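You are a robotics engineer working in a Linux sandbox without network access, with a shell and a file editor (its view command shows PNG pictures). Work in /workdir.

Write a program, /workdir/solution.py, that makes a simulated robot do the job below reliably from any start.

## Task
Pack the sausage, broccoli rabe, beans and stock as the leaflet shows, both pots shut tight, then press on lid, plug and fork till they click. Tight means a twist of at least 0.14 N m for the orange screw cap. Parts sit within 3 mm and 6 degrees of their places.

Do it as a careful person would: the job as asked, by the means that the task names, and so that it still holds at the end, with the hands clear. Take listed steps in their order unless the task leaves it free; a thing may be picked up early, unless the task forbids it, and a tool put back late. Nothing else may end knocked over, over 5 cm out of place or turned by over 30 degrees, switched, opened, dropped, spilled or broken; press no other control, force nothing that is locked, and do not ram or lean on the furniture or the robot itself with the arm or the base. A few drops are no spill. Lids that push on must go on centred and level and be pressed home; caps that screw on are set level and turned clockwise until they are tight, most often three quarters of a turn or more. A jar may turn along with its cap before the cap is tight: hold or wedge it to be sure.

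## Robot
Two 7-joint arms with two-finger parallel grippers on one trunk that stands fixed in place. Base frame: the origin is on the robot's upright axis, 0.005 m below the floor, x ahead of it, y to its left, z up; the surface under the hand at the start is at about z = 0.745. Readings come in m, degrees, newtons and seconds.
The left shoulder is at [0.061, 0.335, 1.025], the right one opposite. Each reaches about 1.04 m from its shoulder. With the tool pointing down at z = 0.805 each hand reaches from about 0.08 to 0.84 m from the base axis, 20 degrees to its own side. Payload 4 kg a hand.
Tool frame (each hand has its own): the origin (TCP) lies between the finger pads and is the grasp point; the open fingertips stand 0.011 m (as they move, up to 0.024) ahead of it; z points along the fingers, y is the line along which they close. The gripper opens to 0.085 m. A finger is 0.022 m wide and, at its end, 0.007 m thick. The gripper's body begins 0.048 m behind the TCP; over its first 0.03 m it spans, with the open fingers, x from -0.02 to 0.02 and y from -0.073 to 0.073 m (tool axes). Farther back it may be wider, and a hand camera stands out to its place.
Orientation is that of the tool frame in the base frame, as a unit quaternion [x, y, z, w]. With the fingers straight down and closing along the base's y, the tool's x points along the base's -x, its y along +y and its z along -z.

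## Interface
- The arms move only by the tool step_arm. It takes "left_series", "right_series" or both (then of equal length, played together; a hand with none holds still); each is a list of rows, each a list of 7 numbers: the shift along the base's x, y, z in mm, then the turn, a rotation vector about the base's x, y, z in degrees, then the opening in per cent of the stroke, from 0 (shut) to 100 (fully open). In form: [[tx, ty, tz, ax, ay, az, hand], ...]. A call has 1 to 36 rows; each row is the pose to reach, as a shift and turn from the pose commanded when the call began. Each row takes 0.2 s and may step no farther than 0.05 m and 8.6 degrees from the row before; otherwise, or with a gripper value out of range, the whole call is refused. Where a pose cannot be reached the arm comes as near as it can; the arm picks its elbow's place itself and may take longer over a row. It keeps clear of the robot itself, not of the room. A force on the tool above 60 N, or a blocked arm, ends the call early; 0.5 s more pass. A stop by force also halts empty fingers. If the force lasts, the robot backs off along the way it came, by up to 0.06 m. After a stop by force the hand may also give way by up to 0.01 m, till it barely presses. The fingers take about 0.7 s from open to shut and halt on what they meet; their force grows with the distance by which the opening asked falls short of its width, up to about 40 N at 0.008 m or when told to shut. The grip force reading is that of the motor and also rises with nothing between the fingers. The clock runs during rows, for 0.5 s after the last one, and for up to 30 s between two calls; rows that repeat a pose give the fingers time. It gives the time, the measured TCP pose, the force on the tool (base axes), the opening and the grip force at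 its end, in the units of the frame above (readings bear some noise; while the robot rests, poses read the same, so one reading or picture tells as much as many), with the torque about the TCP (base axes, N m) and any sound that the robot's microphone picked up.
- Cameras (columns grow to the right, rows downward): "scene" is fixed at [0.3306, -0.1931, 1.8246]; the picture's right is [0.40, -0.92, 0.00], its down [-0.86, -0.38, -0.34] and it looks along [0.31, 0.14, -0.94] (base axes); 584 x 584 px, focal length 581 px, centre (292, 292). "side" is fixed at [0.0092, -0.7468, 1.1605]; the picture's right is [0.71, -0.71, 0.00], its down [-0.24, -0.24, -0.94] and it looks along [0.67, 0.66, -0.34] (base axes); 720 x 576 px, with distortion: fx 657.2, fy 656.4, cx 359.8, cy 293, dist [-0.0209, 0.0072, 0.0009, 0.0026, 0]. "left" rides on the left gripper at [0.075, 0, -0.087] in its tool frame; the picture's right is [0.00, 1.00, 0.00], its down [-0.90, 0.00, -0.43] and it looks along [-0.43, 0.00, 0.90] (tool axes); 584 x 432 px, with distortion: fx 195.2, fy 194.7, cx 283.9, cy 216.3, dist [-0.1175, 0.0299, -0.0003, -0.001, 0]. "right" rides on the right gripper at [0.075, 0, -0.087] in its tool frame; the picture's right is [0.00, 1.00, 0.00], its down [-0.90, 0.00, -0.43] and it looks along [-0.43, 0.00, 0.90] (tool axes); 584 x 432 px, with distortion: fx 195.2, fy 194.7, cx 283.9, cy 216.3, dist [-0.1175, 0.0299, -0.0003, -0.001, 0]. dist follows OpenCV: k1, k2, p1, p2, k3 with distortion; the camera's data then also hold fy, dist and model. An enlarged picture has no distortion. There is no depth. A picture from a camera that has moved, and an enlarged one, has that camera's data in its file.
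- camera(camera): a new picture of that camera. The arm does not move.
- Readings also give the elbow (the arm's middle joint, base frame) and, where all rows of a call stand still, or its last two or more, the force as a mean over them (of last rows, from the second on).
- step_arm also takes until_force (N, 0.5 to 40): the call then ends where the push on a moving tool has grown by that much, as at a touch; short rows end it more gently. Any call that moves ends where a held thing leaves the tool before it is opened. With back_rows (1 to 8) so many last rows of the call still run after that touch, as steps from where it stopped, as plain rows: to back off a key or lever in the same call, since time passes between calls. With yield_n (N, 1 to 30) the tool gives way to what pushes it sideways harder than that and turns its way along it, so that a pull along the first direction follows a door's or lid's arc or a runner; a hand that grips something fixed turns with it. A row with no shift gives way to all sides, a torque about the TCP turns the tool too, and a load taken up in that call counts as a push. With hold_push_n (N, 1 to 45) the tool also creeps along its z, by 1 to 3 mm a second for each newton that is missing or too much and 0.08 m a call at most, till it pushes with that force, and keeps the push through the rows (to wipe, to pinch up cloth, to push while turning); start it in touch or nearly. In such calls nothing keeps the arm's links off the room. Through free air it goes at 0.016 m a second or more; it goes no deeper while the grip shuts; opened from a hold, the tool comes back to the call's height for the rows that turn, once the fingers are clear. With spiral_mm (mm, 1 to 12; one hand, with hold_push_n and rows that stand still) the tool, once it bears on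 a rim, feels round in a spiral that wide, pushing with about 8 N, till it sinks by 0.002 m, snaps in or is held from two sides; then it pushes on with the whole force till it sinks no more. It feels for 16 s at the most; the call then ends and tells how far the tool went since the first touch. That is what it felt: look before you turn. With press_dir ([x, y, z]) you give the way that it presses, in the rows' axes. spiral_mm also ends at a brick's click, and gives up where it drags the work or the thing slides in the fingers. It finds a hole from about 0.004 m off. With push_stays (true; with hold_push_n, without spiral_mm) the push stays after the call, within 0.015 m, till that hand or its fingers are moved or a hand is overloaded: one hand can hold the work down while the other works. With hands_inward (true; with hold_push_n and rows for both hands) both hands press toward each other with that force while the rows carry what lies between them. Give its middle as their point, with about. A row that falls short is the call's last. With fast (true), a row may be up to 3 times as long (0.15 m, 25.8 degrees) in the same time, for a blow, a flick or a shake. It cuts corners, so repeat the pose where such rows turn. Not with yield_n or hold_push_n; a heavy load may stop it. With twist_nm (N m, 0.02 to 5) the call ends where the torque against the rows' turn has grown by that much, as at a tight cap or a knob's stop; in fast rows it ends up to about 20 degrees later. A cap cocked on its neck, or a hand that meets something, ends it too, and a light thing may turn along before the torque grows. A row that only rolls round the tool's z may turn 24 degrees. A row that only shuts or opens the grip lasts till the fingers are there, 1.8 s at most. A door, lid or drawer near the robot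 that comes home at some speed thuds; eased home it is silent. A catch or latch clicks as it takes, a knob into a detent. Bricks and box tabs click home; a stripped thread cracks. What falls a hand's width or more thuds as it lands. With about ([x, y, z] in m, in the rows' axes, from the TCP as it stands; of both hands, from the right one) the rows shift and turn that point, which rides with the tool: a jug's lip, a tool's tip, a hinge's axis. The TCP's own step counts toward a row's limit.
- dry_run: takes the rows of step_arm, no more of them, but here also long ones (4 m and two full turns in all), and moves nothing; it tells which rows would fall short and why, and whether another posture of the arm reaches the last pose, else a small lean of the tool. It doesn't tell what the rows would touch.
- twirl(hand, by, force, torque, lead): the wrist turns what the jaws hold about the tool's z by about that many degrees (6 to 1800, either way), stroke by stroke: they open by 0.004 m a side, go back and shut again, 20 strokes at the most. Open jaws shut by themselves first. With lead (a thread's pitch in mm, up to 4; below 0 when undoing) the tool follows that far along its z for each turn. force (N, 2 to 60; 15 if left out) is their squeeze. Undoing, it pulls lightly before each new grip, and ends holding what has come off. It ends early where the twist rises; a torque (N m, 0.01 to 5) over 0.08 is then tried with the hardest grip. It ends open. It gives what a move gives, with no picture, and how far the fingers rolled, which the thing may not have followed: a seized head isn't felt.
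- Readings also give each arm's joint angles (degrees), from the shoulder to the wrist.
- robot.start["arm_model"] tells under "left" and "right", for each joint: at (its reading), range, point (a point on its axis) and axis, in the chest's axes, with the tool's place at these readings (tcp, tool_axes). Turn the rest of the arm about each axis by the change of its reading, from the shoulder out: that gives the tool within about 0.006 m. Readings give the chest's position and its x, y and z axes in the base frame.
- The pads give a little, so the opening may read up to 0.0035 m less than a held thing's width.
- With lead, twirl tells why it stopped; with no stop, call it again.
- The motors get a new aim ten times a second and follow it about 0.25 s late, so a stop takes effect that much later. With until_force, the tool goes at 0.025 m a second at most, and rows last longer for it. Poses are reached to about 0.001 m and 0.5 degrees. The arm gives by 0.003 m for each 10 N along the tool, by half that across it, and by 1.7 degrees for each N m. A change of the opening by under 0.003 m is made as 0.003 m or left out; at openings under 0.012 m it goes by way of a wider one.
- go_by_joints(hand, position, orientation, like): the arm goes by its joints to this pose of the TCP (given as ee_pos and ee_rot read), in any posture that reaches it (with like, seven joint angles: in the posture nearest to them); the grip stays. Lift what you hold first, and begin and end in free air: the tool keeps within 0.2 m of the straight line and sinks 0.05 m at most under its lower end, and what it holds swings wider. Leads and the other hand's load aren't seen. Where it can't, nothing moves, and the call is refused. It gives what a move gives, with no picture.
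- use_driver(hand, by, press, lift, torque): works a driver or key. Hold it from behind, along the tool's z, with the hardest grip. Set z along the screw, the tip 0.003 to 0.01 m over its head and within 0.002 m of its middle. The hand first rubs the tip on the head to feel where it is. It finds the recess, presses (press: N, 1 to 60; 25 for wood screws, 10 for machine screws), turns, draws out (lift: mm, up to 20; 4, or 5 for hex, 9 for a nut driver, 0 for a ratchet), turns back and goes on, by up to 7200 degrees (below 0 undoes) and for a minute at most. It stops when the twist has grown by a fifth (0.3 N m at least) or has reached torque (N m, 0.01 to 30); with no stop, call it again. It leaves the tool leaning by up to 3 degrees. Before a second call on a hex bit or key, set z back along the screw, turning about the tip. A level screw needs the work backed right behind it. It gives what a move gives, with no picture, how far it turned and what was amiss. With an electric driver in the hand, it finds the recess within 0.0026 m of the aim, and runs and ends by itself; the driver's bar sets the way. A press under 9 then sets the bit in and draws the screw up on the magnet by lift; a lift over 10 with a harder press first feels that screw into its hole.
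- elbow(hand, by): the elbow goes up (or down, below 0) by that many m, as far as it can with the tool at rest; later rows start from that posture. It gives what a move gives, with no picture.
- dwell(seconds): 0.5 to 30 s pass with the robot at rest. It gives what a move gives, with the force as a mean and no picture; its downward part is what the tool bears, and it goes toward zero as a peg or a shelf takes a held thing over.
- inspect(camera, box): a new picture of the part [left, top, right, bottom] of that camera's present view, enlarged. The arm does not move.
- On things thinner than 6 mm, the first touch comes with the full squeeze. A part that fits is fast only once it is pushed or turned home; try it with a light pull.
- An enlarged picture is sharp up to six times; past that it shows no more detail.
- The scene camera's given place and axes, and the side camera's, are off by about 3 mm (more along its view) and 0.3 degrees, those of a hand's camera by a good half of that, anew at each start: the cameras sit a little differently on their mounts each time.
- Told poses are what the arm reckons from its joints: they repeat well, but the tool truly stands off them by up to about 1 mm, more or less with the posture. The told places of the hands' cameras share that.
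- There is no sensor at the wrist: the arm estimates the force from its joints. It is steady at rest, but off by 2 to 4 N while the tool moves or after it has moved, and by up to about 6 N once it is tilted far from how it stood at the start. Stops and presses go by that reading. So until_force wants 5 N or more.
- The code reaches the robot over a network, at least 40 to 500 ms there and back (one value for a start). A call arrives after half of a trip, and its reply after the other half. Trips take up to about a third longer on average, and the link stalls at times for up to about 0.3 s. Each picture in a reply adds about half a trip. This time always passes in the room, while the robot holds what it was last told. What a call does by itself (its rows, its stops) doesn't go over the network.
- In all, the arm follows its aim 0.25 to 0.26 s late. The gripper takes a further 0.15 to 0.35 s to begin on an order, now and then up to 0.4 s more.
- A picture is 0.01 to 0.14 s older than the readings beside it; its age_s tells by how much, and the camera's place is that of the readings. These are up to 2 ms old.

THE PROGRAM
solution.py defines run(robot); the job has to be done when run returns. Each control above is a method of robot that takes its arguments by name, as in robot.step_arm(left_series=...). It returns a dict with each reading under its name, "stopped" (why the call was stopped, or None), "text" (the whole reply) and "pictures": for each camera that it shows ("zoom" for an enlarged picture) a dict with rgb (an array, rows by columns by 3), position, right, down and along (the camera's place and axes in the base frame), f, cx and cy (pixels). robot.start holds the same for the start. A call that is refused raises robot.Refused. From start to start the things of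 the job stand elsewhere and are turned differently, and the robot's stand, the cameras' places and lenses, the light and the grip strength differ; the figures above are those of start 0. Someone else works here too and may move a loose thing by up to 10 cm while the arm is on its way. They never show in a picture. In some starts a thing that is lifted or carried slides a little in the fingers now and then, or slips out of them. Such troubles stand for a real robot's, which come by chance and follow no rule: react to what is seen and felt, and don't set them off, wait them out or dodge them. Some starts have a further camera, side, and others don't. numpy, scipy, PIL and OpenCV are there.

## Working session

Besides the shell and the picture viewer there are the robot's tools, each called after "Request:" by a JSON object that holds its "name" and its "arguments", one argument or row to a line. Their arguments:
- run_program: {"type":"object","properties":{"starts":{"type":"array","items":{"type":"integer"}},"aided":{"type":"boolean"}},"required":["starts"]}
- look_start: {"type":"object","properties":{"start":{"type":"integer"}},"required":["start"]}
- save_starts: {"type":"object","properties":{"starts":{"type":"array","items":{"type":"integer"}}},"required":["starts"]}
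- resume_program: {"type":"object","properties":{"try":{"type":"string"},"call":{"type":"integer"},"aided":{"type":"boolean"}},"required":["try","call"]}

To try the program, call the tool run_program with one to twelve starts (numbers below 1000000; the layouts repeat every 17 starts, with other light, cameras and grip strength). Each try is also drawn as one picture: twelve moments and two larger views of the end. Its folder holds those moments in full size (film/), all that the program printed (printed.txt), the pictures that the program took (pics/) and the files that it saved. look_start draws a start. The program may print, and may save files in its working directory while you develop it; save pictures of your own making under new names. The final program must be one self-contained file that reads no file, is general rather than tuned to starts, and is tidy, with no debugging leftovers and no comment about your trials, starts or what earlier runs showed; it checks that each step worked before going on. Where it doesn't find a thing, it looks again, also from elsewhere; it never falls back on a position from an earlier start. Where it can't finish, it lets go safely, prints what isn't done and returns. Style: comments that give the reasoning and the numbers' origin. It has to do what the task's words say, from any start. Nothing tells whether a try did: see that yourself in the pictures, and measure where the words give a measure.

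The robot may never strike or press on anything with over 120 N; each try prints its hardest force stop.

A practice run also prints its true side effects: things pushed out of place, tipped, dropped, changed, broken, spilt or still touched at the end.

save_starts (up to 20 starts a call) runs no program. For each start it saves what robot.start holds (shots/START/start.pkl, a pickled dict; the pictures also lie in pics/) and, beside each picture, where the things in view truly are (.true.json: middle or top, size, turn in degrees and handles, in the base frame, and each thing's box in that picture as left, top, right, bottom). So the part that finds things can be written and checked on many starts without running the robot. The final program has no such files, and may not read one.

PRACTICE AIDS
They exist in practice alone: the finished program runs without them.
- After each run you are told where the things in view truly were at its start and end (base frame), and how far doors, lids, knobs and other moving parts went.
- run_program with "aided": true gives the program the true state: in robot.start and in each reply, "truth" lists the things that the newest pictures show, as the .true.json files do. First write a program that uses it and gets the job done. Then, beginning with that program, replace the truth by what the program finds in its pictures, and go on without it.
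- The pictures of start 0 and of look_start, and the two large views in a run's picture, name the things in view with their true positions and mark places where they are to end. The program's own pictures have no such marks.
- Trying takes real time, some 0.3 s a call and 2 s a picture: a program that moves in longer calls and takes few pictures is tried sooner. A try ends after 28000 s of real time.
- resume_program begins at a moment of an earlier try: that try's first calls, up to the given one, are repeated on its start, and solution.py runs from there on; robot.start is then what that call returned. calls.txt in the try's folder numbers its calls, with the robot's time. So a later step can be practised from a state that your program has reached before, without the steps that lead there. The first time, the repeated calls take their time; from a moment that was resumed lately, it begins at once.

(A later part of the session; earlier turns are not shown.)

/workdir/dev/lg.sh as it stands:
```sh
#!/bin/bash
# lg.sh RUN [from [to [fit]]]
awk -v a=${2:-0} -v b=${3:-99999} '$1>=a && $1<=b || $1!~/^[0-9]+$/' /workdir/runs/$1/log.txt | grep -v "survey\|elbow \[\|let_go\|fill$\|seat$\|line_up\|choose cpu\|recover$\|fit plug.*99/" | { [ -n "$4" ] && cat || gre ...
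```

Request:
{"name": "run_program", "arguments": {
  "starts": [299,300,301,302,303,304,305,306,307,308,309,310],
  "aided": true
}}

```text
start 299: the program ran to its end; ended at 1051 s after 582 calls; force stops 0; side effects: none; picture: runs/032_start299/film.png
truly, at the start (base frame, m): supper box middle [0.772, 0.005, 0.759], turned 86.0 degrees; divider middle [0.568, 0.111, 0.759], turned -23.0 degrees; divider middle [0.604, 0.096, 0.759], turned -23.0 degrees; browned sausage middle [0.477, -0.151, 0.743], turned -122.0 degrees; broccoli rabe bundle middle [0.618, -0.28, 0.757], turned 156.0 degrees; browned sausage middle [0.695, -0.229, 0.755], turned -105.0 degrees; broccoli rabe bundle middle [0.727, -0.331, 0.757], turned 43.0 degrees; browned sausage middle [0.788, -0.247, 0.755], turned 71.0 degrees; broccoli rabe bundle middle [0.746, -0.403, 0.75], turned 69.0 degrees; white bean pot middle [0.577, -0.063, 0.749], turned -153.0 degrees; chicken stock pot middle [0.458, -0.258, 0.753], turned 64.0 degrees; green pot lid middle [0.5, -0.018, 0.738], turned 68.0 degrees; orange screw cap middle [0.549, -0.233, 0.738], turned -102.0 degrees; box lid middle [0.87, 0.272, 0.748], turned -14.0 degrees; vent plug middle [0.495, 0.07, 0.741], turned -127.0 degrees; travel fork middle [0.663, 0.333, 0.737], turned 147.0 degrees
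truly, at the end (base frame, m): supper box middle [0.753, -0.008, 0.759], turned 108.0 degrees; divider middle [0.757, -0.022, 0.758], turned -72.0 degrees; divider middle [0.736, 0.042, 0.758], turned 108.0 degrees; browned sausage middle [0.723, -0.09, 0.747], turned -72.0 degrees; broccoli rabe bundle middle [0.696, -0.005, 0.749], turned -140.0 degrees; browned sausage middle [0.775, -0.073, 0.747], turned -72.0 degrees; broccoli rabe bundle middle [0.747, 0.011, 0.749], turned 121.0 degrees; browned sausage middle [0.827, -0.057, 0.747], turned -72.0 degrees; broccoli rabe bundle middle [0.798, 0.027, 0.749], turned 115.0 degrees; white bean pot middle [0.688, 0.064, 0.753], turned -164.0 degrees; chicken stock pot middle [0.765, 0.091, 0.757], turned 35.0 degrees; green pot lid middle [0.688, 0.064, 0.769], turned 59.0 degrees; orange screw cap middle [0.765, 0.091, 0.776], turned 145.0 degrees; box lid middle [0.753, -0.008, 0.796], turned 108.0 degrees; vent plug middle [0.732, -0.088, 0.798], turned -153.0 degrees; travel fork middle [0.799, 0.018, 0.798], turned 108.0 degrees

start 300: the program ran to its end; ended at 1093 s after 653 calls; force stops 0; side effects: none; picture: runs/032_start300/film.png
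truly, at the start (base frame, m): supper box middle [0.677, 0.146, 0.769], turned -80.0 degrees; divider middle [0.479, 0.139, 0.769], turned -9.0 degrees; divider middle [0.518, 0.133, 0.769], turned -9.0 degrees; browned sausage middle [0.698, -0.083, 0.765], turned -96.0 degrees; broccoli rabe bundle middle [0.593, -0.247, 0.755], turned -152.0 degrees; browned sausage middle [0.556, -0.097, 0.753], turned -148.0 degrees; broccoli rabe bundle middle [0.677, -0.18, 0.767], turned -66.0 degrees; browned sausage middle [0.878, -0.149, 0.753], turned 74.0 degrees; broccoli rabe bundle middle [0.505, -0.256, 0.755], turned 100.0 degrees; white bean pot middle [0.512, -0.03, 0.759], turned 20.0 degrees; chicken stock pot middle [0.461, -0.121, 0.763], turned 124.0 degrees; green pot lid middle [0.547, -0.158, 0.748], turned -82.0 degrees; orange screw cap middle [0.554, -0.236, 0.748], turned -81.0 degrees; box lid middle [0.616, 0.438, 0.758], turned -70.0 degrees; vent plug middle [0.424, 0.078, 0.75], turned -34.0 degrees; travel fork middle [0.411, 0.437, 0.747], turned -84.0 degrees
truly, at the end (base frame, m): supper box middle [0.674, 0.14, 0.769], turned -80.0 degrees; divider middle [0.684, 0.088, 0.768], turned 100.0 degrees; divider middle [0.672, 0.155, 0.768], turned 100.0 degrees; browned sausage middle [0.609, 0.201, 0.757], turned -80.0 degrees; broccoli rabe bundle middle [0.732, 0.133, 0.759], turned -95.0 degrees; browned sausage middle [0.663, 0.21, 0.757], turned 101.0 degrees; broccoli rabe bundle middle [0.625, 0.114, 0.759], turned -9.0 degrees; browned sausage middle [0.715, 0.219, 0.757], turned -80.0 degrees; broccoli rabe bundle middle [0.679, 0.123, 0.759], turned 66.0 degrees; white bean pot middle [0.73, 0.06, 0.763], turned 12.0 degrees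; chicken stock pot middle [0.649, 0.046, 0.767], turned 83.0 degrees; green pot lid middle [0.73, 0.06, 0.778], turned -83.0 degrees; orange screw cap middle [0.649, 0.046, 0.786], turned 100.0 degrees; box lid middle [0.675, 0.14, 0.807], turned -80.0 degrees; vent plug middle [0.706, 0.217, 0.809], turned -10.0 degrees; travel fork middle [0.625, 0.121, 0.808], turned -79.0 degrees

start 301: the program ran to its end; ended at 977 s after 535 calls; force stops 0; side effects: none; picture: runs/032_start301/film.png
truly, at the start (base frame, m): supper box middle [0.614, 0.155, 0.762], turned -79.0 degrees; divider middle [0.419, 0.167, 0.762], turned 1.0 degrees; divider middle [0.459, 0.167, 0.762], turned 1.0 degrees; browned sausage middle [0.406, -0.189, 0.746], turned -85.0 degrees; broccoli rabe bundle middle [0.465, -0.255, 0.748], turned -178.0 degrees; browned sausage middle [0.732, -0.039, 0.746], turned -83.0 degrees; broccoli rabe bundle middle [0.652, -0.223, 0.76], turned 25.0 degrees; browned sausage middle [0.578, -0.016, 0.746], turned -167.0 degrees; broccoli rabe bundle middle [0.797, -0.185, 0.748], turned -125.0 degrees; white bean pot middle [0.465, -0.042, 0.752], turned 155.0 degrees; chicken stock pot middle [0.369, 0.03, 0.756], turned 81.0 degrees; green pot lid middle [0.447, -0.167, 0.741], turned -72.0 degrees; orange screw cap middle [0.385, -0.087, 0.741], turned 21.0 degrees; box lid middle [0.552, 0.442, 0.751], turned -2.0 degrees; vent plug middle [0.347, 0.214, 0.744], turned 151.0 degrees; travel fork middle [0.358, 0.445, 0.74], turned -80.0 degrees
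truly, at the end (base frame, m): supper box middle [0.614, 0.154, 0.762], turned -79.0 degrees; divider middle [0.624, 0.102, 0.761], turned 101.0 degrees; divider middle [0.612, 0.168, 0.761], turned 101.0 degrees; browned sausage middle [0.602, 0.221, 0.75], turned -79.0 degrees; broccoli rabe bundle middle [0.618, 0.135, 0.752], turned -155.0 degrees; browned sausage middle [0.547, 0.213, 0.75], turned -79.0 degrees; broccoli rabe bundle middle [0.566, 0.126, 0.752], turned 68.0 degrees; browned sausage middle [0.655, 0.233, 0.75], turned 101.0 degrees; broccoli rabe bundle middle [0.672, 0.144, 0.752], turned -99.0 degrees; white bean pot middle [0.67, 0.074, 0.756], turned 154.0 degrees; chicken stock pot middle [0.589, 0.059, 0.76], turned 36.0 degrees; green pot lid middle [0.67, 0.074, 0.771], turned -76.0 degrees; orange screw cap middle [0.589, 0.059, 0.779], turned -85.0 degrees; box lid middle [0.614, 0.154, 0.799], turned -79.0 degrees; vent plug middle [0.645, 0.231, 0.801], turned 161.0 degrees; travel fork middle [0.565, 0.134, 0.8], turned -79.0 degrees

start 302: the program ran to its end; ended at 1018 s after 577 calls; force stops 0; side effects: none; picture: runs/032_start302/film.png
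truly, at the start (base frame, m): supper box middle [0.725, 0.134, 0.758], turned -79.0 degrees; divider middle [0.538, 0.122, 0.758], turned 13.0 degrees; divider middle [0.577, 0.131, 0.758], turned 13.0 degrees; browned sausage middle [0.643, -0.294, 0.75], turned 29.0 degrees; broccoli rabe bundle middle [0.547, -0.314, 0.744], turned -139.0 degrees; browned sausage middle [0.807, -0.281, 0.75], turned 113.0 degrees; broccoli rabe bundle middle [0.81, -0.192, 0.756], turned 102.0 degrees; browned sausage middle [0.622, -0.093, 0.753], turned -142.0 degrees; broccoli rabe bundle middle [0.898, -0.124, 0.744], turned -57.0 degrees; white bean pot middle [0.502, -0.012, 0.748], turned 51.0 degrees; chicken stock pot middle [0.525, -0.101, 0.752], turned 72.0 degrees; green pot lid middle [0.553, -0.196, 0.738], turned -161.0 degrees; orange screw cap middle [0.584, -0.005, 0.738], turned 14.0 degrees; box lid middle [0.637, 0.356, 0.747], turned 11.0 degrees; vent plug middle [0.454, 0.418, 0.74], turned 30.0 degrees; travel fork middle [0.553, 0.499, 0.737], turned -157.0 degrees
truly, at the end (base frame, m): supper box middle [0.726, 0.133, 0.758], turned -79.0 degrees; divider middle [0.737, 0.081, 0.757], turned 101.0 degrees; divider middle [0.724, 0.148, 0.757], turned 101.0 degrees; browned sausage middle [0.659, 0.191, 0.747], turned 101.0 degrees; broccoli rabe bundle middle [0.729, 0.115, 0.748], turned -143.0 degrees; browned sausage middle [0.766, 0.212, 0.747], turned -79.0 degrees; broccoli rabe bundle middle [0.783, 0.126, 0.748], turned 157.0 degrees; browned sausage middle [0.712, 0.201, 0.747], turned 101.0 degrees; broccoli rabe bundle middle [0.676, 0.104, 0.748], turned -31.0 degrees; white bean pot middle [0.783, 0.054, 0.752], turned 40.0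 degrees; chicken stock pot middle [0.702, 0.037, 0.756], turned 34.0 degrees; green pot lid middle [0.783, 0.054, 0.768], turned -165.0 degrees; orange screw cap middle [0.702, 0.037, 0.775], turned -119.0 degrees; box lid middle [0.726, 0.133, 0.796], turned -79.0 degrees; vent plug middle [0.757, 0.21, 0.797], turned 14.0 degrees; travel fork middle [0.677, 0.113, 0.797], turned -79.0 degrees

start 303: the program ran to its end; ended at 996 s after 578 calls; force stops 0; side effects: none; picture: runs/032_start303/film.png
truly, at the start (base frame, m): supper box middle [0.741, -0.133, 0.764], turned -115.0 degrees; divider middle [0.563, -0.035, 0.764], turned -13.0 degrees; divider middle [0.602, -0.044, 0.764], turned -13.0 degrees; browned sausage middle [0.784, -0.409, 0.757], turned -14.0 degrees; broccoli rabe bundle middle [0.517, -0.426, 0.75], turned -146.0 degrees; browned sausage middle [0.515, -0.332, 0.749], turned 124.0 degrees; broccoli rabe bundle middle [0.413, -0.46, 0.75], turned 112.0 degrees; browned sausage middle [0.669, -0.49, 0.761], turned 18.0 degrees; broccoli rabe bundle middle [0.792, -0.539, 0.75], turned -44.0 degrees; white bean pot middle [0.544, -0.208, 0.754], turned -17.0 degrees; chicken stock pot middle [0.489, -0.137, 0.758], turned 166.0 degrees; green pot lid middle [0.496, -0.379, 0.744], turned -103.0 degrees; orange screw cap middle [0.413, -0.414, 0.744], turned -57.0 degrees; box lid middle [0.783, 0.149, 0.753], turned -10.0 degrees; vent plug middle [0.516, -0.014, 0.746], turned -17.0 degrees; travel fork middle [0.626, 0.277, 0.743], turned -118.0 degrees
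truly, at the end (base frame, m): supper box middle [0.74, -0.134, 0.764], turned -115.0 degrees; divider middle [0.746, -0.121, 0.763], turned -115.0 degrees; divider middle [0.717, -0.182, 0.763], turned -115.0 degrees; browned sausage middle [0.819, -0.093, 0.753], turned 64.0 degrees; broccoli rabe bundle middle [0.683, -0.128, 0.754], turned -81.0 degrees; browned sausage middle [0.769, -0.071, 0.753], turned -115.0 degrees; broccoli rabe bundle middle [0.732, -0.151, 0.754], turned -168.0 degrees; browned sausage middle [0.721, -0.047, 0.753], turned 64.0 degrees; broccoli rabe bundle middle [0.78, -0.174, 0.754], turned -8.0 degrees; white bean pot middle [0.738, -0.232, 0.758], turned -1.0 degrees; chicken stock pot middle [0.664, -0.196, 0.762], turned 118.0 degrees; green pot lid middle [0.738, -0.232, 0.774], turned -68.0 degrees; orange screw cap middle [0.664, -0.196, 0.781], turned -106.0 degrees; box lid middle [0.74, -0.134, 0.801], turned -115.0 degrees; vent plug middle [0.81, -0.09, 0.803], turned -28.0 degrees; travel fork middle [0.688, -0.121, 0.803], turned -116.0 degrees

start 304: the program ran to its end; ended at 1271 s after 700 calls; force stops 0; side effects: none; picture: runs/032_start304/film.png
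truly, at the start (base frame, m): supper box middle [0.65, 0.124, 0.772], turned 81.0 degrees; divider middle [0.435, 0.115, 0.772], turned 22.0 degrees; divider middle [0.472, 0.129, 0.772], turned 22.0 degrees; browned sausage middle [0.508, -0.137, 0.756], turned -89.0 degrees; broccoli rabe bundle middle [0.409, -0.225, 0.758], turned 80.0 degrees; browned sausage middle [0.614, -0.141, 0.768], turned 125.0 degrees; broccoli rabe bundle middle [0.772, -0.262, 0.758], turned 98.0 degrees; browned sausage middle [0.717, -0.094, 0.768], turned -175.0 degrees; broccoli rabe bundle middle [0.727, -0.158, 0.77], turned -149.0 degrees; white bean pot middle [0.463, -0.047, 0.762], turned -80.0 degrees; chicken stock pot middle [0.492, -0.265, 0.766], turned 44.0 degrees; green pot lid middle [0.458, -0.152, 0.751], turned -81.0 degrees; orange screw cap middle [0.39, -0.076, 0.751], turned 78.0 degrees; box lid middle [0.63, 0.429, 0.761], turned -176.0 degrees; vent plug middle [0.467, 0.327, 0.754], turned -173.0 degrees; travel fork middle [0.456, 0.463, 0.75], turned -88.0 degrees
truly, at the end (base frame, m): supper box middle [0.65, 0.123, 0.772], turned 81.0 degrees; divider middle [0.648, 0.108, 0.771], turned 81.0 degrees; divider middle [0.659, 0.175, 0.771], turned 81.0 degrees; browned sausage middle [0.693, 0.046, 0.76], turned -99.0 degrees; broccoli rabe bundle middle [0.6, 0.15, 0.762], turned 86.0 degrees; browned sausage middle [0.64, 0.054, 0.76], turned -99.0 degrees; broccoli rabe bundle middle [0.707, 0.134, 0.762], turned 136.0 degrees; browned sausage middle [0.586, 0.062, 0.76], turned -99.0 degrees; broccoli rabe bundle middle [0.653, 0.142, 0.762], turned -113.0 degrees; white bean pot middle [0.625, 0.217, 0.766], turned -104.0 degrees; chicken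 stock pot middle [0.704, 0.205, 0.77], turned -6.0 degrees; green pot lid middle [0.625, 0.217, 0.781], turned -95.0 degrees; orange screw cap middle [0.704, 0.205, 0.789], turned -57.0 degrees; box lid middle [0.65, 0.119, 0.813], turned 81.0 degrees; vent plug middle [0.467, 0.327, 0.754], turned -173.0 degrees; travel fork middle [0.456, 0.463, 0.75], turned -88.0 degrees
Not done (too many setbacks): box lid, plug, fork

start 305: the program ran to its end; ended at 868 s after 521 calls; force stops 0; side effects: none; picture: runs/032_start305/film.png
truly, at the start (base frame, m): supper box middle [0.652, 0.157, 0.775], turned -61.0 degrees; divider middle [0.464, 0.127, 0.775], turned 11.0 degrees; divider middle [0.503, 0.135, 0.775], turned 11.0 degrees; browned sausage middle [0.729, -0.241, 0.76], turned -164.0 degrees; broccoli rabe bundle middle [0.569, -0.151, 0.761], turned 154.0 degrees; browned sausage middle [0.689, -0.049, 0.772], turned 119.0 degrees; broccoli rabe bundle middle [0.676, -0.187, 0.773], turned -96.0 degrees; browned sausage middle [0.774, -0.018, 0.772], turned 162.0 degrees; broccoli rabe bundle middle [0.858, -0.086, 0.761], turned -149.0 degrees; white bean pot middle [0.523, -0.027, 0.765], turned -15.0 degrees; chicken stock pot middle [0.424, 0.059, 0.769], turned 87.0 degrees; green pot lid middle [0.482, -0.167, 0.755], turned 3.0 degrees; orange screw cap middle [0.579, -0.25, 0.755], turned 108.0 degrees; box lid middle [0.569, 0.446, 0.764], turned 17.0 degrees; vent plug middle [0.402, 0.204, 0.757], turned -102.0 degrees; travel fork middle [0.347, 0.5, 0.754], turned -71.0 degrees
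truly, at the end (base frame, m): supper box middle [0.652, 0.156, 0.775], turned -61.0 degrees; divider middle [0.678, 0.11, 0.774], turned 119.0 degrees; divider middle [0.646, 0.17, 0.774], turned 119.0 degrees; browned sausage middle [0.57, 0.193, 0.764], turned -61.0 degrees; broccoli rabe bundle middle [0.614, 0.114, 0.765], turned -176.0 degrees; browned sausage middle [0.619, 0.217, 0.764], turned 119.0 degrees; broccoli rabe bundle middle [0.662, 0.14, 0.765], turned -22.0 degrees; browned sausage middle [0.668, 0.244, 0.764], turned 119.0 degrees; broccoli rabe bundle middle [0.709, 0.166, 0.765], turned -103.0 degrees; white bean pot middle [0.73, 0.098, 0.769], turned -14.0 degrees; chicken stock pot middle [0.658, 0.058, 0.773], turned 37.0 degrees; green pot lid middle [0.73, 0.098, 0.785], turned 19.0 degrees; orange screw cap middle [0.658, 0.058, 0.792], turned -13.0 degrees; box lid middle [0.652, 0.156, 0.812], turned -61.0 degrees; vent plug middle [0.658, 0.239, 0.814], turned -93.0 degrees; travel fork middle [0.612, 0.123, 0.814], turned -61.0 degrees

start 306: the program ran to its end; ended at 1206 s after 637 calls; force stops 0; side effects: none; picture: runs/032_start306/film.png
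truly, at the start (base frame, m): supper box middle [0.692, -0.08, 0.767], turned -100.0 degrees; divider middle [0.549, 0.041, 0.767], turned -12.0 degrees; divider middle [0.588, 0.033, 0.767], turned -12.0 degrees; browned sausage middle [0.505, -0.4, 0.751], turned 122.0 degrees; broccoli rabe bundle middle [0.789, -0.318, 0.756], turned -110.0 degrees; browned sausage middle [0.48, -0.261, 0.751], turned -158.0 degrees; broccoli rabe bundle middle [0.576, -0.307, 0.765], turned -67.0 degrees; browned sausage middle [0.76, -0.256, 0.763], turned 173.0 degrees; broccoli rabe bundle middle [0.764, -0.436, 0.758], turned 152.0 degrees; white bean pot middle [0.534, -0.101, 0.757], turned -109.0 degrees; chicken stock pot middle [0.49, -0.181, 0.761], turned -43.0 degrees; green pot lid middle [0.497, -0.307, 0.746], turned -100.0 degrees; orange screw cap middle [0.45, -0.377, 0.746], turned -98.0 degrees; box lid middle [0.778, 0.177, 0.756], turned -10.0 degrees; vent plug middle [0.489, 0.036, 0.749], turned -122.0 degrees; travel fork middle [0.555, 0.33, 0.745], turned -86.0 degrees
truly, at the end (base frame, m): supper box middle [0.691, -0.076, 0.767], turned -100.0 degrees; divider middle [0.694, -0.062, 0.766], turned -100.0 degrees; divider middle [0.682, -0.128, 0.766], turned -100.0 degrees; browned sausage middle [0.65, 0.002, 0.755], turned -100.0 degrees; broccoli rabe bundle middle [0.687, -0.096, 0.757], turned -60.0 degrees; browned sausage middle [0.702, -0.007, 0.755], turned -99.0 degrees; broccoli rabe bundle middle [0.635, -0.086, 0.757], turned -31.0 degrees; browned sausage middle [0.757, -0.018, 0.755], turned 81.0 degrees; broccoli rabe bundle middle [0.742, -0.105, 0.757], turned -160.0 degrees; white bean pot middle [0.716, -0.171, 0.761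], turned -90.0 degrees; chicken stock pot middle [0.635, -0.158, 0.765], turned -15.0 degrees; green pot lid middle [0.716, -0.171, 0.776], turned -47.0 degrees; orange screw cap middle [0.635, -0.158, 0.784], turned -146.0 degrees; box lid middle [0.691, -0.076, 0.804], turned -100.0 degrees; vent plug middle [0.747, -0.015, 0.806], turned -62.0 degrees; travel fork middle [0.638, -0.077, 0.805], turned -100.0 degrees

start 307: the program ran to its end; ended at 1646 s after 850 calls; force stops 0; side effects: none; picture: runs/032_start307/film.png
truly, at the start (base frame, m): supper box middle [0.746, 0.083, 0.769], turned -91.0 degrees; divider middle [0.537, 0.128, 0.769], turned -2.0 degrees; divider middle [0.577, 0.127, 0.769], turned -2.0 degrees; browned sausage middle [0.654, -0.27, 0.765], turned -96.0 degrees; broccoli rabe bundle middle [0.596, -0.172, 0.759], turned 77.0 degrees; browned sausage middle [0.564, -0.273, 0.753], turned -178.0 degrees; broccoli rabe bundle middle [0.72, -0.081, 0.76], turned -173.0 degrees; browned sausage middle [0.851, -0.291, 0.753], turned -107.0 degrees; broccoli rabe bundle middle [0.716, -0.158, 0.767], turned 133.0 degrees; white bean pot middle [0.502, -0.001, 0.759], turned -179.0 degrees; chicken stock pot middle [0.562, -0.085, 0.763], turned -176.0 degrees; green pot lid middle [0.557, -0.204, 0.748], turned 174.0 degrees; orange screw cap middle [0.5, -0.13, 0.748], turned -91.0 degrees; box lid middle [0.695, 0.334, 0.758], turned -2.0 degrees; vent plug middle [0.47, 0.277, 0.749], turned -117.0 degrees; travel fork middle [0.502, 0.394, 0.747], turned -87.0 degrees
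truly, at the end (base frame, m): supper box middle [0.747, 0.084, 0.769], turned -91.0 degrees; divider middle [0.746, 0.031, 0.768], turned 88.0 degrees; divider middle [0.748, 0.099, 0.768], turned 89.0 degrees; browned sausage middle [0.695, 0.155, 0.757], turned -91.0 degrees; broccoli rabe bundle middle [0.692, 0.066, 0.759], turned 92.0 degrees; browned sausage middle [0.75, 0.154, 0.757], turned 89.0 degrees; broccoli rabe bundle middle [0.8, 0.061, 0.759], turned 40.0 degrees; browned sausage middle [0.805, 0.153, 0.758], turned -91.0 degrees; broccoli rabe bundle middle [0.747, 0.066, 0.759], turned 179.0 degrees; white bean pot middle [0.785, -0.006, 0.763], turned 158.0 degrees; chicken stock pot middle [0.703, -0.003, 0.767], turned 138.0 degrees; green pot lid middle [0.785, -0.006, 0.779], turned -146.0 degrees; orange screw cap middle [0.703, -0.003, 0.786], turned 117.0 degrees; box lid middle [0.747, 0.084, 0.806], turned -92.0 degrees; vent plug middle [0.794, 0.153, 0.808], turned 147.0 degrees; travel fork middle [0.695, 0.076, 0.808], turned -92.0 degrees

start 308: the program ran to its end; ended at 990 s after 481 calls; force stops 0; side effects: none; picture: runs/032_start308/film.png
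truly, at the start (base frame, m): supper box middle [0.558, 0.132, 0.764], turned -83.0 degrees; divider middle [0.369, 0.15, 0.764], turned 17.0 degrees; divider middle [0.407, 0.161, 0.764], turned 17.0 degrees; browned sausage middle [0.57, -0.097, 0.761], turned -71.0 degrees; broccoli rabe bundle middle [0.626, -0.215, 0.762], turned 145.0 degrees; browned sausage middle [0.651, -0.059, 0.761], turned 103.0 degrees; broccoli rabe bundle middle [0.407, -0.286, 0.75], turned 139.0 degrees; browned sausage middle [0.755, -0.106, 0.757], turned 31.0 degrees; broccoli rabe bundle middle [0.471, -0.078, 0.75], turned 6.0 degrees; white bean pot middle [0.343, -0.072, 0.754], turned 155.0 degrees; chicken stock pot middle [0.418, 0.008, 0.758], turned -87.0 degrees; green pot lid middle [0.406, -0.159, 0.744], turned -113.0 degrees; orange screw cap middle [0.433, -0.241, 0.744], turned -65.0 degrees; box lid middle [0.498, 0.385, 0.753], turned 14.0 degrees; vent plug middle [0.321, 0.323, 0.746], turned -130.0 degrees; travel fork middle [0.284, 0.416, 0.743], turned 116.0 degrees
truly, at the end (base frame, m): supper box middle [0.559, 0.131, 0.764], turned -83.0 degrees; divider middle [0.566, 0.078, 0.763], turned 97.0 degrees; divider middle [0.558, 0.146, 0.763], turned 97.0 degrees; browned sausage middle [0.551, 0.2, 0.753], turned -83.0 degrees; broccoli rabe bundle middle [0.509, 0.106, 0.754], turned -178.0 degrees; browned sausage middle [0.497, 0.193, 0.753], turned 97.0 degrees; broccoli rabe bundle middle [0.616, 0.119, 0.754], turned 175.0 degrees; browned sausage middle [0.606, 0.207, 0.753], turned 97.0 degrees; broccoli rabe bundle middle [0.563, 0.112, 0.754], turned 10.0 degrees; white bean pot middle [0.61, 0.048, 0.758], turned 156.0 degrees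; chicken stock pot middle [0.528, 0.039, 0.762], turned -136.0 degrees; green pot lid middle [0.61, 0.048, 0.774], turned -104.0 degrees; orange screw cap middle [0.528, 0.039, 0.781], turned -116.0 degrees; box lid middle [0.559, 0.131, 0.801], turned -83.0 degrees; vent plug middle [0.595, 0.206, 0.803], turned -123.0 degrees; travel fork middle [0.509, 0.115, 0.803], turned -83.0 degrees

start 309: the program ran to its end; ended at 941 s after 486 calls; force stops 0; side effects: none; picture: runs/032_start309/film.png
truly, at the start (base frame, m): supper box middle [0.607, 0.003, 0.764], turned -94.0 degrees; divider middle [0.419, 0.044, 0.764], turned -9.0 degrees; divider middle [0.459, 0.038, 0.764], turned -9.0 degrees; browned sausage middle [0.405, -0.342, 0.748], turned 127.0 degrees; broccoli rabe bundle middle [0.407, -0.199, 0.754], turned 54.0 degrees; browned sausage middle [0.545, -0.193, 0.76], turned 150.0 degrees; broccoli rabe bundle middle [0.708, -0.289, 0.75], turned -146.0 degrees; browned sausage middle [0.627, -0.255, 0.76], turned -90.0 degrees; broccoli rabe bundle middle [0.486, -0.291, 0.762], turned -90.0 degrees; white bean pot middle [0.35, -0.102, 0.754], turned 7.0 degrees; chicken stock pot middle [0.458, -0.1, 0.758], turned 158.0 degrees; green pot lid middle [0.361, -0.183, 0.743], turned -110.0 degrees; orange screw cap middle [0.391, -0.381, 0.743], turned -115.0 degrees; box lid middle [0.556, 0.281, 0.753], turned 89.0 degrees; vent plug middle [0.38, 0.38, 0.746], turned 131.0 degrees; travel fork middle [0.387, 0.281, 0.742], turned 80.0 degrees
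truly, at the end (base frame, m): supper box middle [0.607, 0.002, 0.764], turned -94.0 degrees; divider middle [0.609, 0.017, 0.763], turned 85.0 degrees; divider middle [0.604, -0.05, 0.763], turned -94.0 degrees; browned sausage middle [0.668, 0.068, 0.752], turned -94.0 degrees; broccoli rabe bundle middle [0.607, -0.015, 0.754], turned 103.0 degrees; browned sausage middle [0.614, 0.072, 0.752], turned -94.0 degrees; broccoli rabe bundle middle [0.66, -0.021, 0.754], turned -108.0 degrees; browned sausage middle [0.559, 0.077, 0.752], turned -94.0 degrees; broccoli rabe bundle middle [0.553, -0.012, 0.754], turned -49.0 degrees; white bean pot middle [0.641, -0.089, 0.758], turned 16.0 degrees; chicken stock pot middle [0.558, -0.082, 0.762], turned 118.0 degrees; green pot lid middle [0.641, -0.089, 0.773], turned -83.0 degrees; orange screw cap middle [0.558, -0.082, 0.781], turned -143.0 degrees; box lid middle [0.607, 0.002, 0.801], turned -94.0 degrees; vent plug middle [0.657, 0.069, 0.803], turned 107.0 degrees; travel fork middle [0.554, -0.004, 0.802], turned -94.0 degrees

start 310: the program ran to its end; ended at 925 s after 518 calls; force stops 0; side effects: none; picture: runs/032_start310/film.png
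truly, at the start (base frame, m): supper box middle [0.741, 0.306, 0.778], turned 104.0 degrees; divider middle [0.503, 0.309, 0.778], turned 9.0 degrees; divider middle [0.543, 0.315, 0.778], turned 9.0 degrees; browned sausage middle [0.667, 0.076, 0.774], turned 162.0 degrees; broccoli rabe bundle middle [0.943, -0.013, 0.764], turned 117.0 degrees; browned sausage middle [0.54, 0.003, 0.762], turned 79.0 degrees; broccoli rabe bundle middle [0.877, -0.041, 0.776], turned 26.0 degrees; browned sausage middle [0.775, 0.163, 0.762], turned -161.0 degrees; broccoli rabe bundle middle [0.629, -0.017, 0.764], turned -84.0 degrees; white bean pot middle [0.62, 0.174, 0.768], turned 39.0 degrees; chicken stock pot middle [0.574, -0.132, 0.772], turned -92.0 degrees; green pot lid middle [0.65, -0.106, 0.757], turned 108.0 degrees; orange screw cap middle [0.539, 0.176, 0.757], turned 45.0 degrees; box lid middle [0.621, 0.592, 0.767], turned 105.0 degrees; vent plug middle [0.396, 0.573, 0.76], turned 136.0 degrees; travel fork middle [0.443, 0.505, 0.756], turned 15.0 degrees
truly, at the end (base frame, m): supper box middle [0.71, 0.333, 0.778], turned 104.0 degrees; divider middle [0.714, 0.318, 0.777], turned 103.0 degrees; divider middle [0.698, 0.384, 0.777], turned 104.0 degrees; browned sausage middle [0.727, 0.265, 0.766], turned 104.0 degrees; broccoli rabe bundle middle [0.758, 0.364, 0.768], turned 145.0 degrees; browned sausage middle [0.675, 0.251, 0.766], turned 104.0 degrees; broccoli rabe bundle middle [0.707, 0.351, 0.768], turned 52.0 degrees; browned sausage middle [0.78, 0.276, 0.766], turned 103.0 degrees; broccoli rabe bundle middle [0.654, 0.338, 0.768], turned -89.0 degrees; white bean pot middle [0.65, 0.41, 0.772], turned 9.0 degrees; chicken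 stock pot middle [0.73, 0.429, 0.776], turned -119.0 degrees; green pot lid middle [0.65, 0.41, 0.787], turned 96.0 degrees; orange screw cap middle [0.73, 0.429, 0.795], turned -89.0 degrees; box lid middle [0.71, 0.333, 0.815], turned 104.0 degrees; vent plug middle [0.683, 0.254, 0.817], turned 101.0 degrees; travel fork middle [0.758, 0.355, 0.816], turned 104.0 degrees
```

```bash
cd /workdir/dev; python sum.py 032 | cut -c1-700; ./lg.sh 032_start304 850 1300 | cut -c1-130 | head -50
```

```text
299 (L10) div/l6=0.0. SLIDE.. sau/r36 >. E:bro(z5 e2 t17/31) E:bro(z11 e2 t0/0) bro/r3 ? E:bro(z11 e1 t0/0).. bro/r21 >.... ora/l5 [704 orange cap has been moved] E:ora(z-0 e2 t0/0). box/l31 >... [1050 it found no way there; nothing moved] [1050 JUDGE 16]
300 (L11) div/l2=0.2... sau/r25 >... bro/r9 >...... plu/l1 [910 plug nogo] >.. [1093 JUDGE 16 sausa[-1.7, 1.1, -0.5] y0 t0 brocc[-1.5, 1.8, -0.0] y0 t0 sausa[-0.8, 1.8, -0.5] y1 t0 brocc[-2.1, 1.1, -0.0] y0 t0 brocc[-1.2, 1.9, -0.0] y0 t0]
301 (L12) div/l2=0.1.. sau/r22 [238 blocked sau] E:sau(z-0 e1 t0/45).. bro/r2 [382 bro has been moved] E:bro(z-0 e1 t0/0) bro/l1 (435 left the)=0.2. bro/r11 (530 left the) > bro/l1 (579 left the)=0.3...... E:for(z0 e1 t0/0). [976 JUDGE 16 sausa[1.9, 0.9, -0.5] y0 t0 brocc[2.0, 1.0, -0.0] y0 t0]
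302 (L13) div/l3=0.0.. sau/r13 >. sau/r20 >... bro/r15 (495 left the) > bro/l2=0.9 DRAG E:bro(z4 e1 t0/0)... gre/l6 [740 blocked green lid] E:gre(z1 e2 t0/0). box/l3 [840 blocked box lid] E:box(z-1 e1 t0/0)... [1018 JUDGE 16]
303 (L14) div/r3=0.0.... E:bro(z-1 e1 t0/0).. bro/r11 (360 left the) (361 left the)=0.2.... box/l27 >. p p p p [711 box lid has not clicked] E:box(z51 e0 t2/3) p p p p [770 box lid has not clicked] E:box(z52 e1 t1/2) p p p p [829 box lid has not clicked] E:box(z52 e1 t1/2)... [996 JUDGE 16]
304 (L15) div/l1 [109 SLIP 5] k E:div(z4 e1 t0/0)..... bro/l2 ? E:bro(z0 e0 t0/0). bro/r5 [430 bro lost] E:bro(z12 e1 t0/0) bro/r4 [475 SLIP 8] k E:bro(z12 e1 t0/0). bro/r12 >..... (827 left the) T. p p p p [906 box lid has not clicked] E:box(z52 e1 t1/2) p p p p [966 box lid has not clicked] E:box(z52 e1 t1/2) p p p p [1025 box lid has not clicked] E:box(z52 e1 t1/2) p p p p [1085 box lid has not clicked] E:box(z52 e1 t1/2) p p p p [1143 box lid has not clicked] E:box(z52 e1 t1/2) p p p p [1203 box lid has not clicked] E:box(z51 e1 t1/2) p p p p [1262 box lid has not clicked] NOTDONE [1270 JUDGE 16 box l[-4.0, -0.6, 4.0] y0 t2 plu for]
305 (L16) div/l2=0.0.... E:bro(z11 e1 t0/0).. bro/r15 >. sto/l1 [499 stock pot has been moved] E:sto(z-0 e1 t0/0)..... p p*.. [868 JUDGE 16 sausa[-2.0, 0.1, 0.5] y0 t0 sausa[0.7, 2.6, 0.5] y0 t0]
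306 (L0) div/r3=0.0.. sau/r11 [231 SLIP 14] k E:sau(z38 e1 t42/59).. E:bro(z6 e2 t18/32). bro/r6 ? E:bro(z1 e2 t0/18) bro/r4 (429 left the) (436 left the)=0.7 bro/r20 >. sto/r0 [554 SLIP 6] k E:STO(z-1 e1 t91/88). STO/r18 > E:sto(z-1 e1 t0/0)....=0.4 p* plu/r4 [977 plug has been moved] E:PLU(z1 e1 t99/99) PLU/l18 > E:plu(z0 e1 t0/0). E:for(z0 e1 t0/0). [1206 JUDGE 16]
307 (L1) div/l5=0.0.. sau/r15 [222 sau lost] E:sau(z12 e2 t0/0) sau/r16 >.. bro/r7 [411 jaws missed bro] E:bro(z0 e1 t0/0). bro/r10 > bro/l2 ? E:bro(z-0 e1 t0/0) bro/l2 (557 left the)=0.2 bro/r16 ? E:bro(z5 e2 t18/31) bro/r26 > [633 SLIP 5] k E:BRO(z-0 e1 t90/103) DRAG E:BRO(z-0 e1 t90/102) DRAG E:BRO(z-0 e1 t90/102) DRAG E:BRO(z-0 e1 t90/103) DRAG E:BRO(z-0 e3 t90/84) BRO/r26 > E:Bro(z1 e2 t180/180) Bro/r13 HAND=0.6.. ora/l4 [1111 SLIP 10] k E:ora(z-1 e2 t0/0)... E:PLU(z-0 e2 t99/98) PLU/l14 > E:PLU(z0 e1 t99/98) PLU/r22 > E:plu(z-0 e2 t0/0). p p* E:for(z0 e2 t0/0). [1646 JUDGE 16 brocc[2.8, -0.4, -0.0] y0 t0 sausa[-0.5, 2.2, 0.5] y0 t19]
308 (L2) div/l1=0.0... sau/r16 (308 reach)=0.4 E:bro(z11 e1 t0/0).. bro/r3 ? E:bro(z-0 e2 t0/0)...... p p*.. [989 JUDGE 16 sausa[0.4, 2.1, 0.5] y0 t0]
309 (L3) div/r1=0.0.... E:bro(z12 e1 t0/0). bro/r1 ? E:bro(z3 e1 t5/20) bro/r7 >....... p p*.. [941 JUDGE 16 brocc[-1.8, 1.3, -0.0] y0 t0]
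310 (L4) div/l3=0.0. SLIDE... E:bro(z-0 e1 t0/0). bro/r15 > bro/l1 [420 bro lost] E:bro(z0 e1 t0/0). bro/r20 > bro/l3 ? E:bro(z-0 e1 t0/0)........ [925 JUDGE 16 sausa[-2.0, -0.5, -0.5] y-1 t90]
 851 lower -> True [0 0.1 -1.4 -0.3 -0.4 -0.4] F [0.6 -1.6 -1.8] gap 42.0
 852 lower -> True [-0.7 -0.1 -1.7 -0.3 -0.4 -0.4] F [0.8 -2.8 -1.2] gap 42.0
 855 pick -> gap 14.0 F 36.8 cost 2.03 [9.9 578.2 783.9 0 0 -5.9] drop 0
 867 lower -> False [0.2 -0.3 6.9 0.4 0 -0.3] F [0.9 -1.1 -0.1] gap 14.0
 867 push 30 834.7
 870 push -> 834.5 [1.7 -2.4 -0.2]
 874 check -> 0.47 [-0.9 1.1 2.6 -0.2 -0.9 0.2]
 874 press_home
 881 lower -> False [-0.3 0.3 16.2 -0.6 0.2 0] F [-0.1 -1.1 1.4] gap 0
 881 touch -> 4.16
 881 press 32 854.1
 886 lower -> False [0.2 0 16.1 -0.1 0.1 0] F [0.1 -2.2 0.5] gap 0
 886 touch -> 4.06
 886 press 44 854.0
 892 lower -> False [0.1 -0.1 16.3 0 -0.3 0] F [1.3 -3.1 0.7] gap 0
 892 touch -> 4.26
 892 press 54 854.2
 897 lower -> False [-0.1 -0.2 16.1 -0.1 0.2 0] F [0.7 -2.7 0.4] gap 0
 897 touch -> 4.06
 897 press 58 854.0
 903 lower -> False [0 0.5 16.2 0.3 0 0.4] F [0.1 -1.8 -0.1] gap 0
 903 touch -> 4.16
 906 PRINT Setback: the box lid has not clicked
 915 examine box lid [648.6 122.3 791.7]
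 928 examine -> box lid z 51.59 err [-0.2 1.1 -0.5] tilt 1/2
 928 press_home
 940 lower -> False [-0.2 -0.3 15.9 -0.1 0.2 0.2] F [2.3 -1.2 0.1] gap 0
 940 touch -> 3.86
 940 press 32 853.8
 945 lower -> False [0 0.6 16.0 -0.1 -0.3 -0.3] F [0.4 -1.5 0.4] gap 0
 945 touch -> 3.96
 945 press 44 853.9
 951 lower -> False [0.1 -0.6 16.0 0 0.2 0.2] F [1.7 -1.6 0.9] gap 0
 951 touch -> 3.96
 951 press 54 853.9
 956 lower -> False [0.3 0.7 16.1 0.2 0.2 0.2] F [1.0 -1.3 2.4] gap 0
 956 touch -> 4.06
 956 press 58 854.0
 962 lower -> False [0 -0.9 16.0 0.1 -0.1 -0.3] F [0.8 -2.3 0.3] gap 0
 962 touch -> 3.96
 966 PRINT Setback: the box lid has not clicked
 974 examine box lid [649.8 122.4 791.7]
 987 examine -> box lid z 51.79 err [0 0.5 -0.4] tilt 1/2
 987 press_home
 999 lower -> False [-0.1 -0.2 16.0 -0.1 -0.1 0] F [1.4 -2.3 1.3] gap 0
 999 touch -> 3.96
 999 press 32 853.9
 1004 lower -> False [-0.1 0.1 16.0 -0.1 -0.1 0] F [0.6 -1.5 0.6] gap 0
 1004 touch -> 3.96
 1004 press 44 853.9
```

```bash
cd /workdir/dev; ./lg.sh 032_start304 700 990 fit | grep -v "lower\|touch\|press [0-9]\|fit rate" | grep -v "fit box lid.* 2 span" | cut -c1-130 | head -50; echo; ./lg.sh 032_start303 655 860 fit | grep -v "lower\|touch\|press [0-9]\|fit rate" | grep -v "fit box lid.* 2 span" | cut -c1-130 | awk 'NR<8 || !/fit box #/ || /span 4/'| head -30
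```

```text
 702 fit green lid #402 1 span 8 sup 0.89 d [0 0 -0.2 -0.3 -0.1 0] err [0.6 0.3 0.2] tilt 0/0
 702 fit box #403 1 span 4 sup 0.94 d [-0.3 -0.1 -0.8 0 0 0] err [0 0.1 -0.2] tilt 0/0
 707 push 18 798.3
 711 push -> 793.7 [1.6 -2.3 2.6]
 715 fit box #411 1 span 4 sup 0.95 d [0 0 0.1 0 0 0] err [0.1 0.1 -0.2] tilt 0/0
 715 fit green lid #412 1 span 8 sup 0.86 d [0.1 0.6 -0.9 1.9 2.4 -0.7] err [-0.7 0.2 -2.6] tilt 3/0
 715 check -> 0.5 [0.6 0 -0.9 2.6 -1.5 -0.7]
 715 press_home
 725 #417 step_arm ['heard: snap']
 732 pick ===== orange cap left cost 1.81 [-50.8 523.3 769.3 0 0 2.5] [-11.0 657.0 806.8 0 0 -42.6]
 737 fit orange cap #424 1 span 8 sup 0.99 d [0.1 -0.3 0 0.4 -1.5 1.5] err [0.8 0.2 0.3] tilt 2/0
 737 fit orange cap #424 1 span 4 sup 0.99 d [-0.2 0 -0.1 0 0 0] err [0.8 0.2 0.2] tilt 0/0
 743 fit orange cap #428 1 span 4 sup 0.98 d [0.1 0 0 0 0 0.1] err [0.9 0.3 0.4] tilt 0/0
 743 fit orange cap #428 2 span 4 sup 0.98 d [0.1 0 0 0 0 0.2] err [0.8 0.2 0.4] tilt 0/0
 748 pick -> gap 42.4 F 24.4 cost 1.98 [-50.8 523.5 769.4 0 0 4.1] drop 0
 752 fit orange cap #433 1 span 8 sup 0.98 d [0.1 -0.1 -0.3 0.2 0.2 0] err [0.6 0.4 0.3] tilt 0/0
 752 fit box #434 1 span 4 sup 0.97 d [0.6 0.1 0.6 0 0 0] err [0.6 0.2 0.4] tilt 0/0
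 752 seat ('chick' [90.0 -41.0 26.0] 40.0) ('orang' [88.0 -41.0 75.0] 70.0)
 764 fit box #441 1 span 4 sup 0.94 d [-0.9 -0.3 -0.2 0 0 0] err [-0.2 -0.1 0.2] tilt 0/0
 764 fit orange cap #442 1 span 8 sup 0.9 d [1.0 -0.4 2.9 -1.0 0.3 0.5] err [-0.4 -0.9 0.1] tilt 1/0
 764 check -> 0.35 [-0.2 -1.0 2.9 0.1 1.0 0.5]
 764 tighten ('chick' [90.0 -42.0 26.0] 34.0) ('orang' [90.0 -42.0 48.0] 30.0)
 827 #466 step_arm ['stopped in row 1 (left hand): the held thing left the tool']
 835 #472 step_arm ['stopped in row 3 (left hand): the torque grew by the amount asked']
 840 tighten -> ('chick' [89.0 -41.0 26.0] -6.0) ('orang' [89.0 -41.0 45.0] -57.0)
 840 pick ===== box lid left cost 2.02 [9.7 578.4 783.6 0 0 -5.9] [-19.3 625.1 832.1 0 0 -79.3]
 845 fit box lid #479 1 span 8 sup 0.92 d [-0.5 1.5 -0.3 0 0 0.1] err [-0.3 0 -0.6] tilt 0/0
 845 fit box lid #479 1 span 8 sup 0.92 d [-0.5 1.5 -0.3 0 0 0.1] err [-0.3 0 -0.6] yaw 180 tilt 0/0
 845 fit box lid #479 1 span 4 sup 0.92 d [-0.2 0 -0.5 0 0 0] err [-0.3 0 -0.6] tilt 0/0
 851 fit box lid #483 1 span 4 sup 0.99 d [-0.1 0 -0.3 0 0 0] err [-0.4 0 -0.4] tilt 0/0
 855 pick -> gap 14.0 F 36.8 cost 2.03 [9.9 578.2 783.9 0 0 -5.9] drop 0
 862 fit box lid #489 1 span 8 sup 0.97 d [0.3 1.1 1.0 0.3 -0.1 0] err [0 1.1 -0.2] tilt 0/0
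 862 fit box #490 1 span 4 sup 0.96 d [0 0.1 -0.4 0 0 0] err [-1.2 0 -0.3] tilt 0/0
 867 push 30 834.7
 870 push -> 834.5 [1.7 -2.4 -0.2]
 874 fit box lid #498 1 span 8 sup 0.78 d [-1.2 -0.7 2.6 0.8 -0.3 0.2] err [-1.5 0.1 -1.7] yaw 1 tilt 1/2
 874 check -> 0.47 [-0.9 1.1 2.6 -0.2 -0.9 0.2]
 874 press_home
 906 PRINT Setback: the box lid has not clicked
 915 examine box lid [648.6 122.3 791.7]
 928 fit box lid #528 1 span 8 sup 0.66 d [1.4 -0.3 1.4 0 0 -0.2] err [-0.1 1.0 -2.9] tilt 0/2
 928 fit box lid #528 1 span 8 sup 0.66 d [1.4 -0.3 1.4 0 0 -0.2] err [-0.1 1.0 -2.9] yaw -180 tilt 0/2
 928 fit box lid #528 1 span 8 sup 0.23 d [-1.4 -0.7 0 0 0 2.2] err [19.7 12.1 -52.2] yaw -1 tilt 0/2
 928 fit box lid #528 1 span 8 sup 0.23 d [-1.4 -0.7 0 0 0 2.2] err [19.7 12.1 -52.2] yaw 179 tilt 0/2
 928 fit box lid #528 1 span 8 sup 0.2 d [0.6 2.6 0 0 0 -2.5] err [-18.9 52.3 -34.2] yaw 90 tilt 0/2
 928 fit box lid #528 1 span 8 sup 0.2 d [0.6 2.6 0 0 0 -2.5] err [-18.9 52.3 -34.2] yaw -90 tilt 0/2
 928 fit box lid #528 1 span 8 sup 0.21 d [-0.3 -3.1 0.2 0 0 0.2] err [-1.3 -5.1 -15.9] yaw 3 tilt 0/2
 928 fit box lid #528 1 span 8 sup 0.21 d [-0.3 -3.1 0.2 0 0 0.2] err [-1.3 -5.1 -15.9] yaw -177 tilt 0/2
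 928 fit box lid #528 1 span 8 sup 0.44 d [-4.1 -1.5 -0.5 0 0 -3.3] err [-1.5 0.2 3.3] tilt 0/2
 928 fit box lid #528 1 span 8 sup 0.44 d [-4.1 -1.5 -0.5 0 0 -3.3] err [-1.5 0.2 3.3] yaw 180 tilt 0/2

 655 fit box lid #386 1 span 4 sup 0.98 d [-0.2 0.5 0.1 -0.2 -0.1 -0.1] err [0.5 0.8 0.8] tilt 0/0
 659 pick -> gap 80.0 F 41.0 cost 17.11 [16.1 708.5 823.5 0.4 -10.1 3.1] drop 0
 664 fit box lid #392 1 span 8 sup 0.87 d [-0.2 0.2 -0.9 0 0.1 0.1] err [0 -0.6 0.2] tilt 0/1
 664 fit box #393 1 span 4 sup 0.69 d [-0.5 -0.9 0.1 0 0 0] err [0.5 -1.1 1.0] tilt 0/0
 664 fit box #393 1 span 16 sup 0.69 d [-0.5 -0.9 0.1 0 0 0] err [0.5 -1.1 1.0] tilt 0/0
 664 fit box #393 1 span 16 sup 0.7 d [-6.1 -2.4 0.1 0 0 0] err [3.9 -2.7 1.0] tilt 0/0
 664 fit box #393 1 span 16 sup 0.69 d [-5.0 -8.6 0.1 0 0 0] err [0.5 -1.1 1.0] tilt 0/0
 670 push 30 820.0
 673 push -> 820.3 [-1.4 1.3 2.0]
 678 fit box lid #401 1 span 8 sup 0.98 d [-0.9 0.3 3.4 0.8 2.3 -0.1] err [0.6 0.3 0.4] tilt 2/3
 678 check -> 0.41 [0.2 -1.0 3.4 -2.4 -0.3 -0.1]
 678 press_home
 711 PRINT Setback: the box lid has not clicked
 720 examine box lid [743.9 -135.4 785.0]
 732 fit box lid #431 1 span 8 sup 0.67 d [-1.4 0.2 0.2 0 0 0] err [-1.5 0.7 -2.9] tilt 0/3
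 732 fit box lid #431 1 span 8 sup 0.67 d [-1.4 0.2 0.2 0 0 0] err [-1.5 0.7 -2.9] yaw 180 tilt 0/3
 732 fit box lid #431 1 span 8 sup 0.25 d [-1.8 0.5 0 0 0 -1.9] err [-1.4 20.0 -50.6] yaw 179 tilt 0/3
 732 fit box lid #431 1 span 8 sup 0.25 d [-1.8 0.5 0 0 0 -1.9] err [-1.4 20.0 -50.6] yaw -1 tilt 0/3
 732 fit box lid #431 1 span 8 sup 0.23 d [1.3 2.1 0 0 0 -1.1] err [-2.0 54.8 -32.6] yaw -90 tilt 0/3
 732 fit box lid #431 1 span 8 sup 0.23 d [1.3 2.1 0 0 0 -1.1] err [-2.0 54.8 -32.6] yaw 90 tilt 0/3
 732 fit box lid #431 1 span 8 sup 0.31 d [1.3 -2.2 0 0 0 -1.5] err [5.3 2.5 -14.6] yaw 180 tilt 0/3
 732 fit box lid #431 1 span 8 sup 0.31 d [1.3 -2.2 0 0 0 -1.5] err [5.3 2.5 -14.6] tilt 0/3
 732 fit box lid #431 1 span 8 sup 0.4 d [-2.0 -1.2 0 0 0 -2.4] err [-5.4 -0.2 5.3] yaw 179 tilt 0/3
 732 fit box lid #431 1 span 8 sup 0.4 d [-2.0 -1.2 0 0 0 -2.4] err [-5.4 -0.2 5.3] yaw -1 tilt 0/3
 732 examine -> box lid z 50.77 err [-0.4 0 0.1] tilt 2/3
 732 press_home
 770 PRINT Setback: the box lid has not clicked
 779 examine box lid [743.0 -135.7 785.0]
 791 fit box lid #461 1 span 8 sup 0.64 d [-0.3 1.0 0.6 0 0 0.1] err [-0.3 0.3 -3.4] tilt 0/2
 791 fit box lid #461 1 span 8 sup 0.64 d [-0.3 1.0 0.6 0 0 0.1] err [-0.3 0.3 -3.4] yaw 180 tilt 0/2
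```

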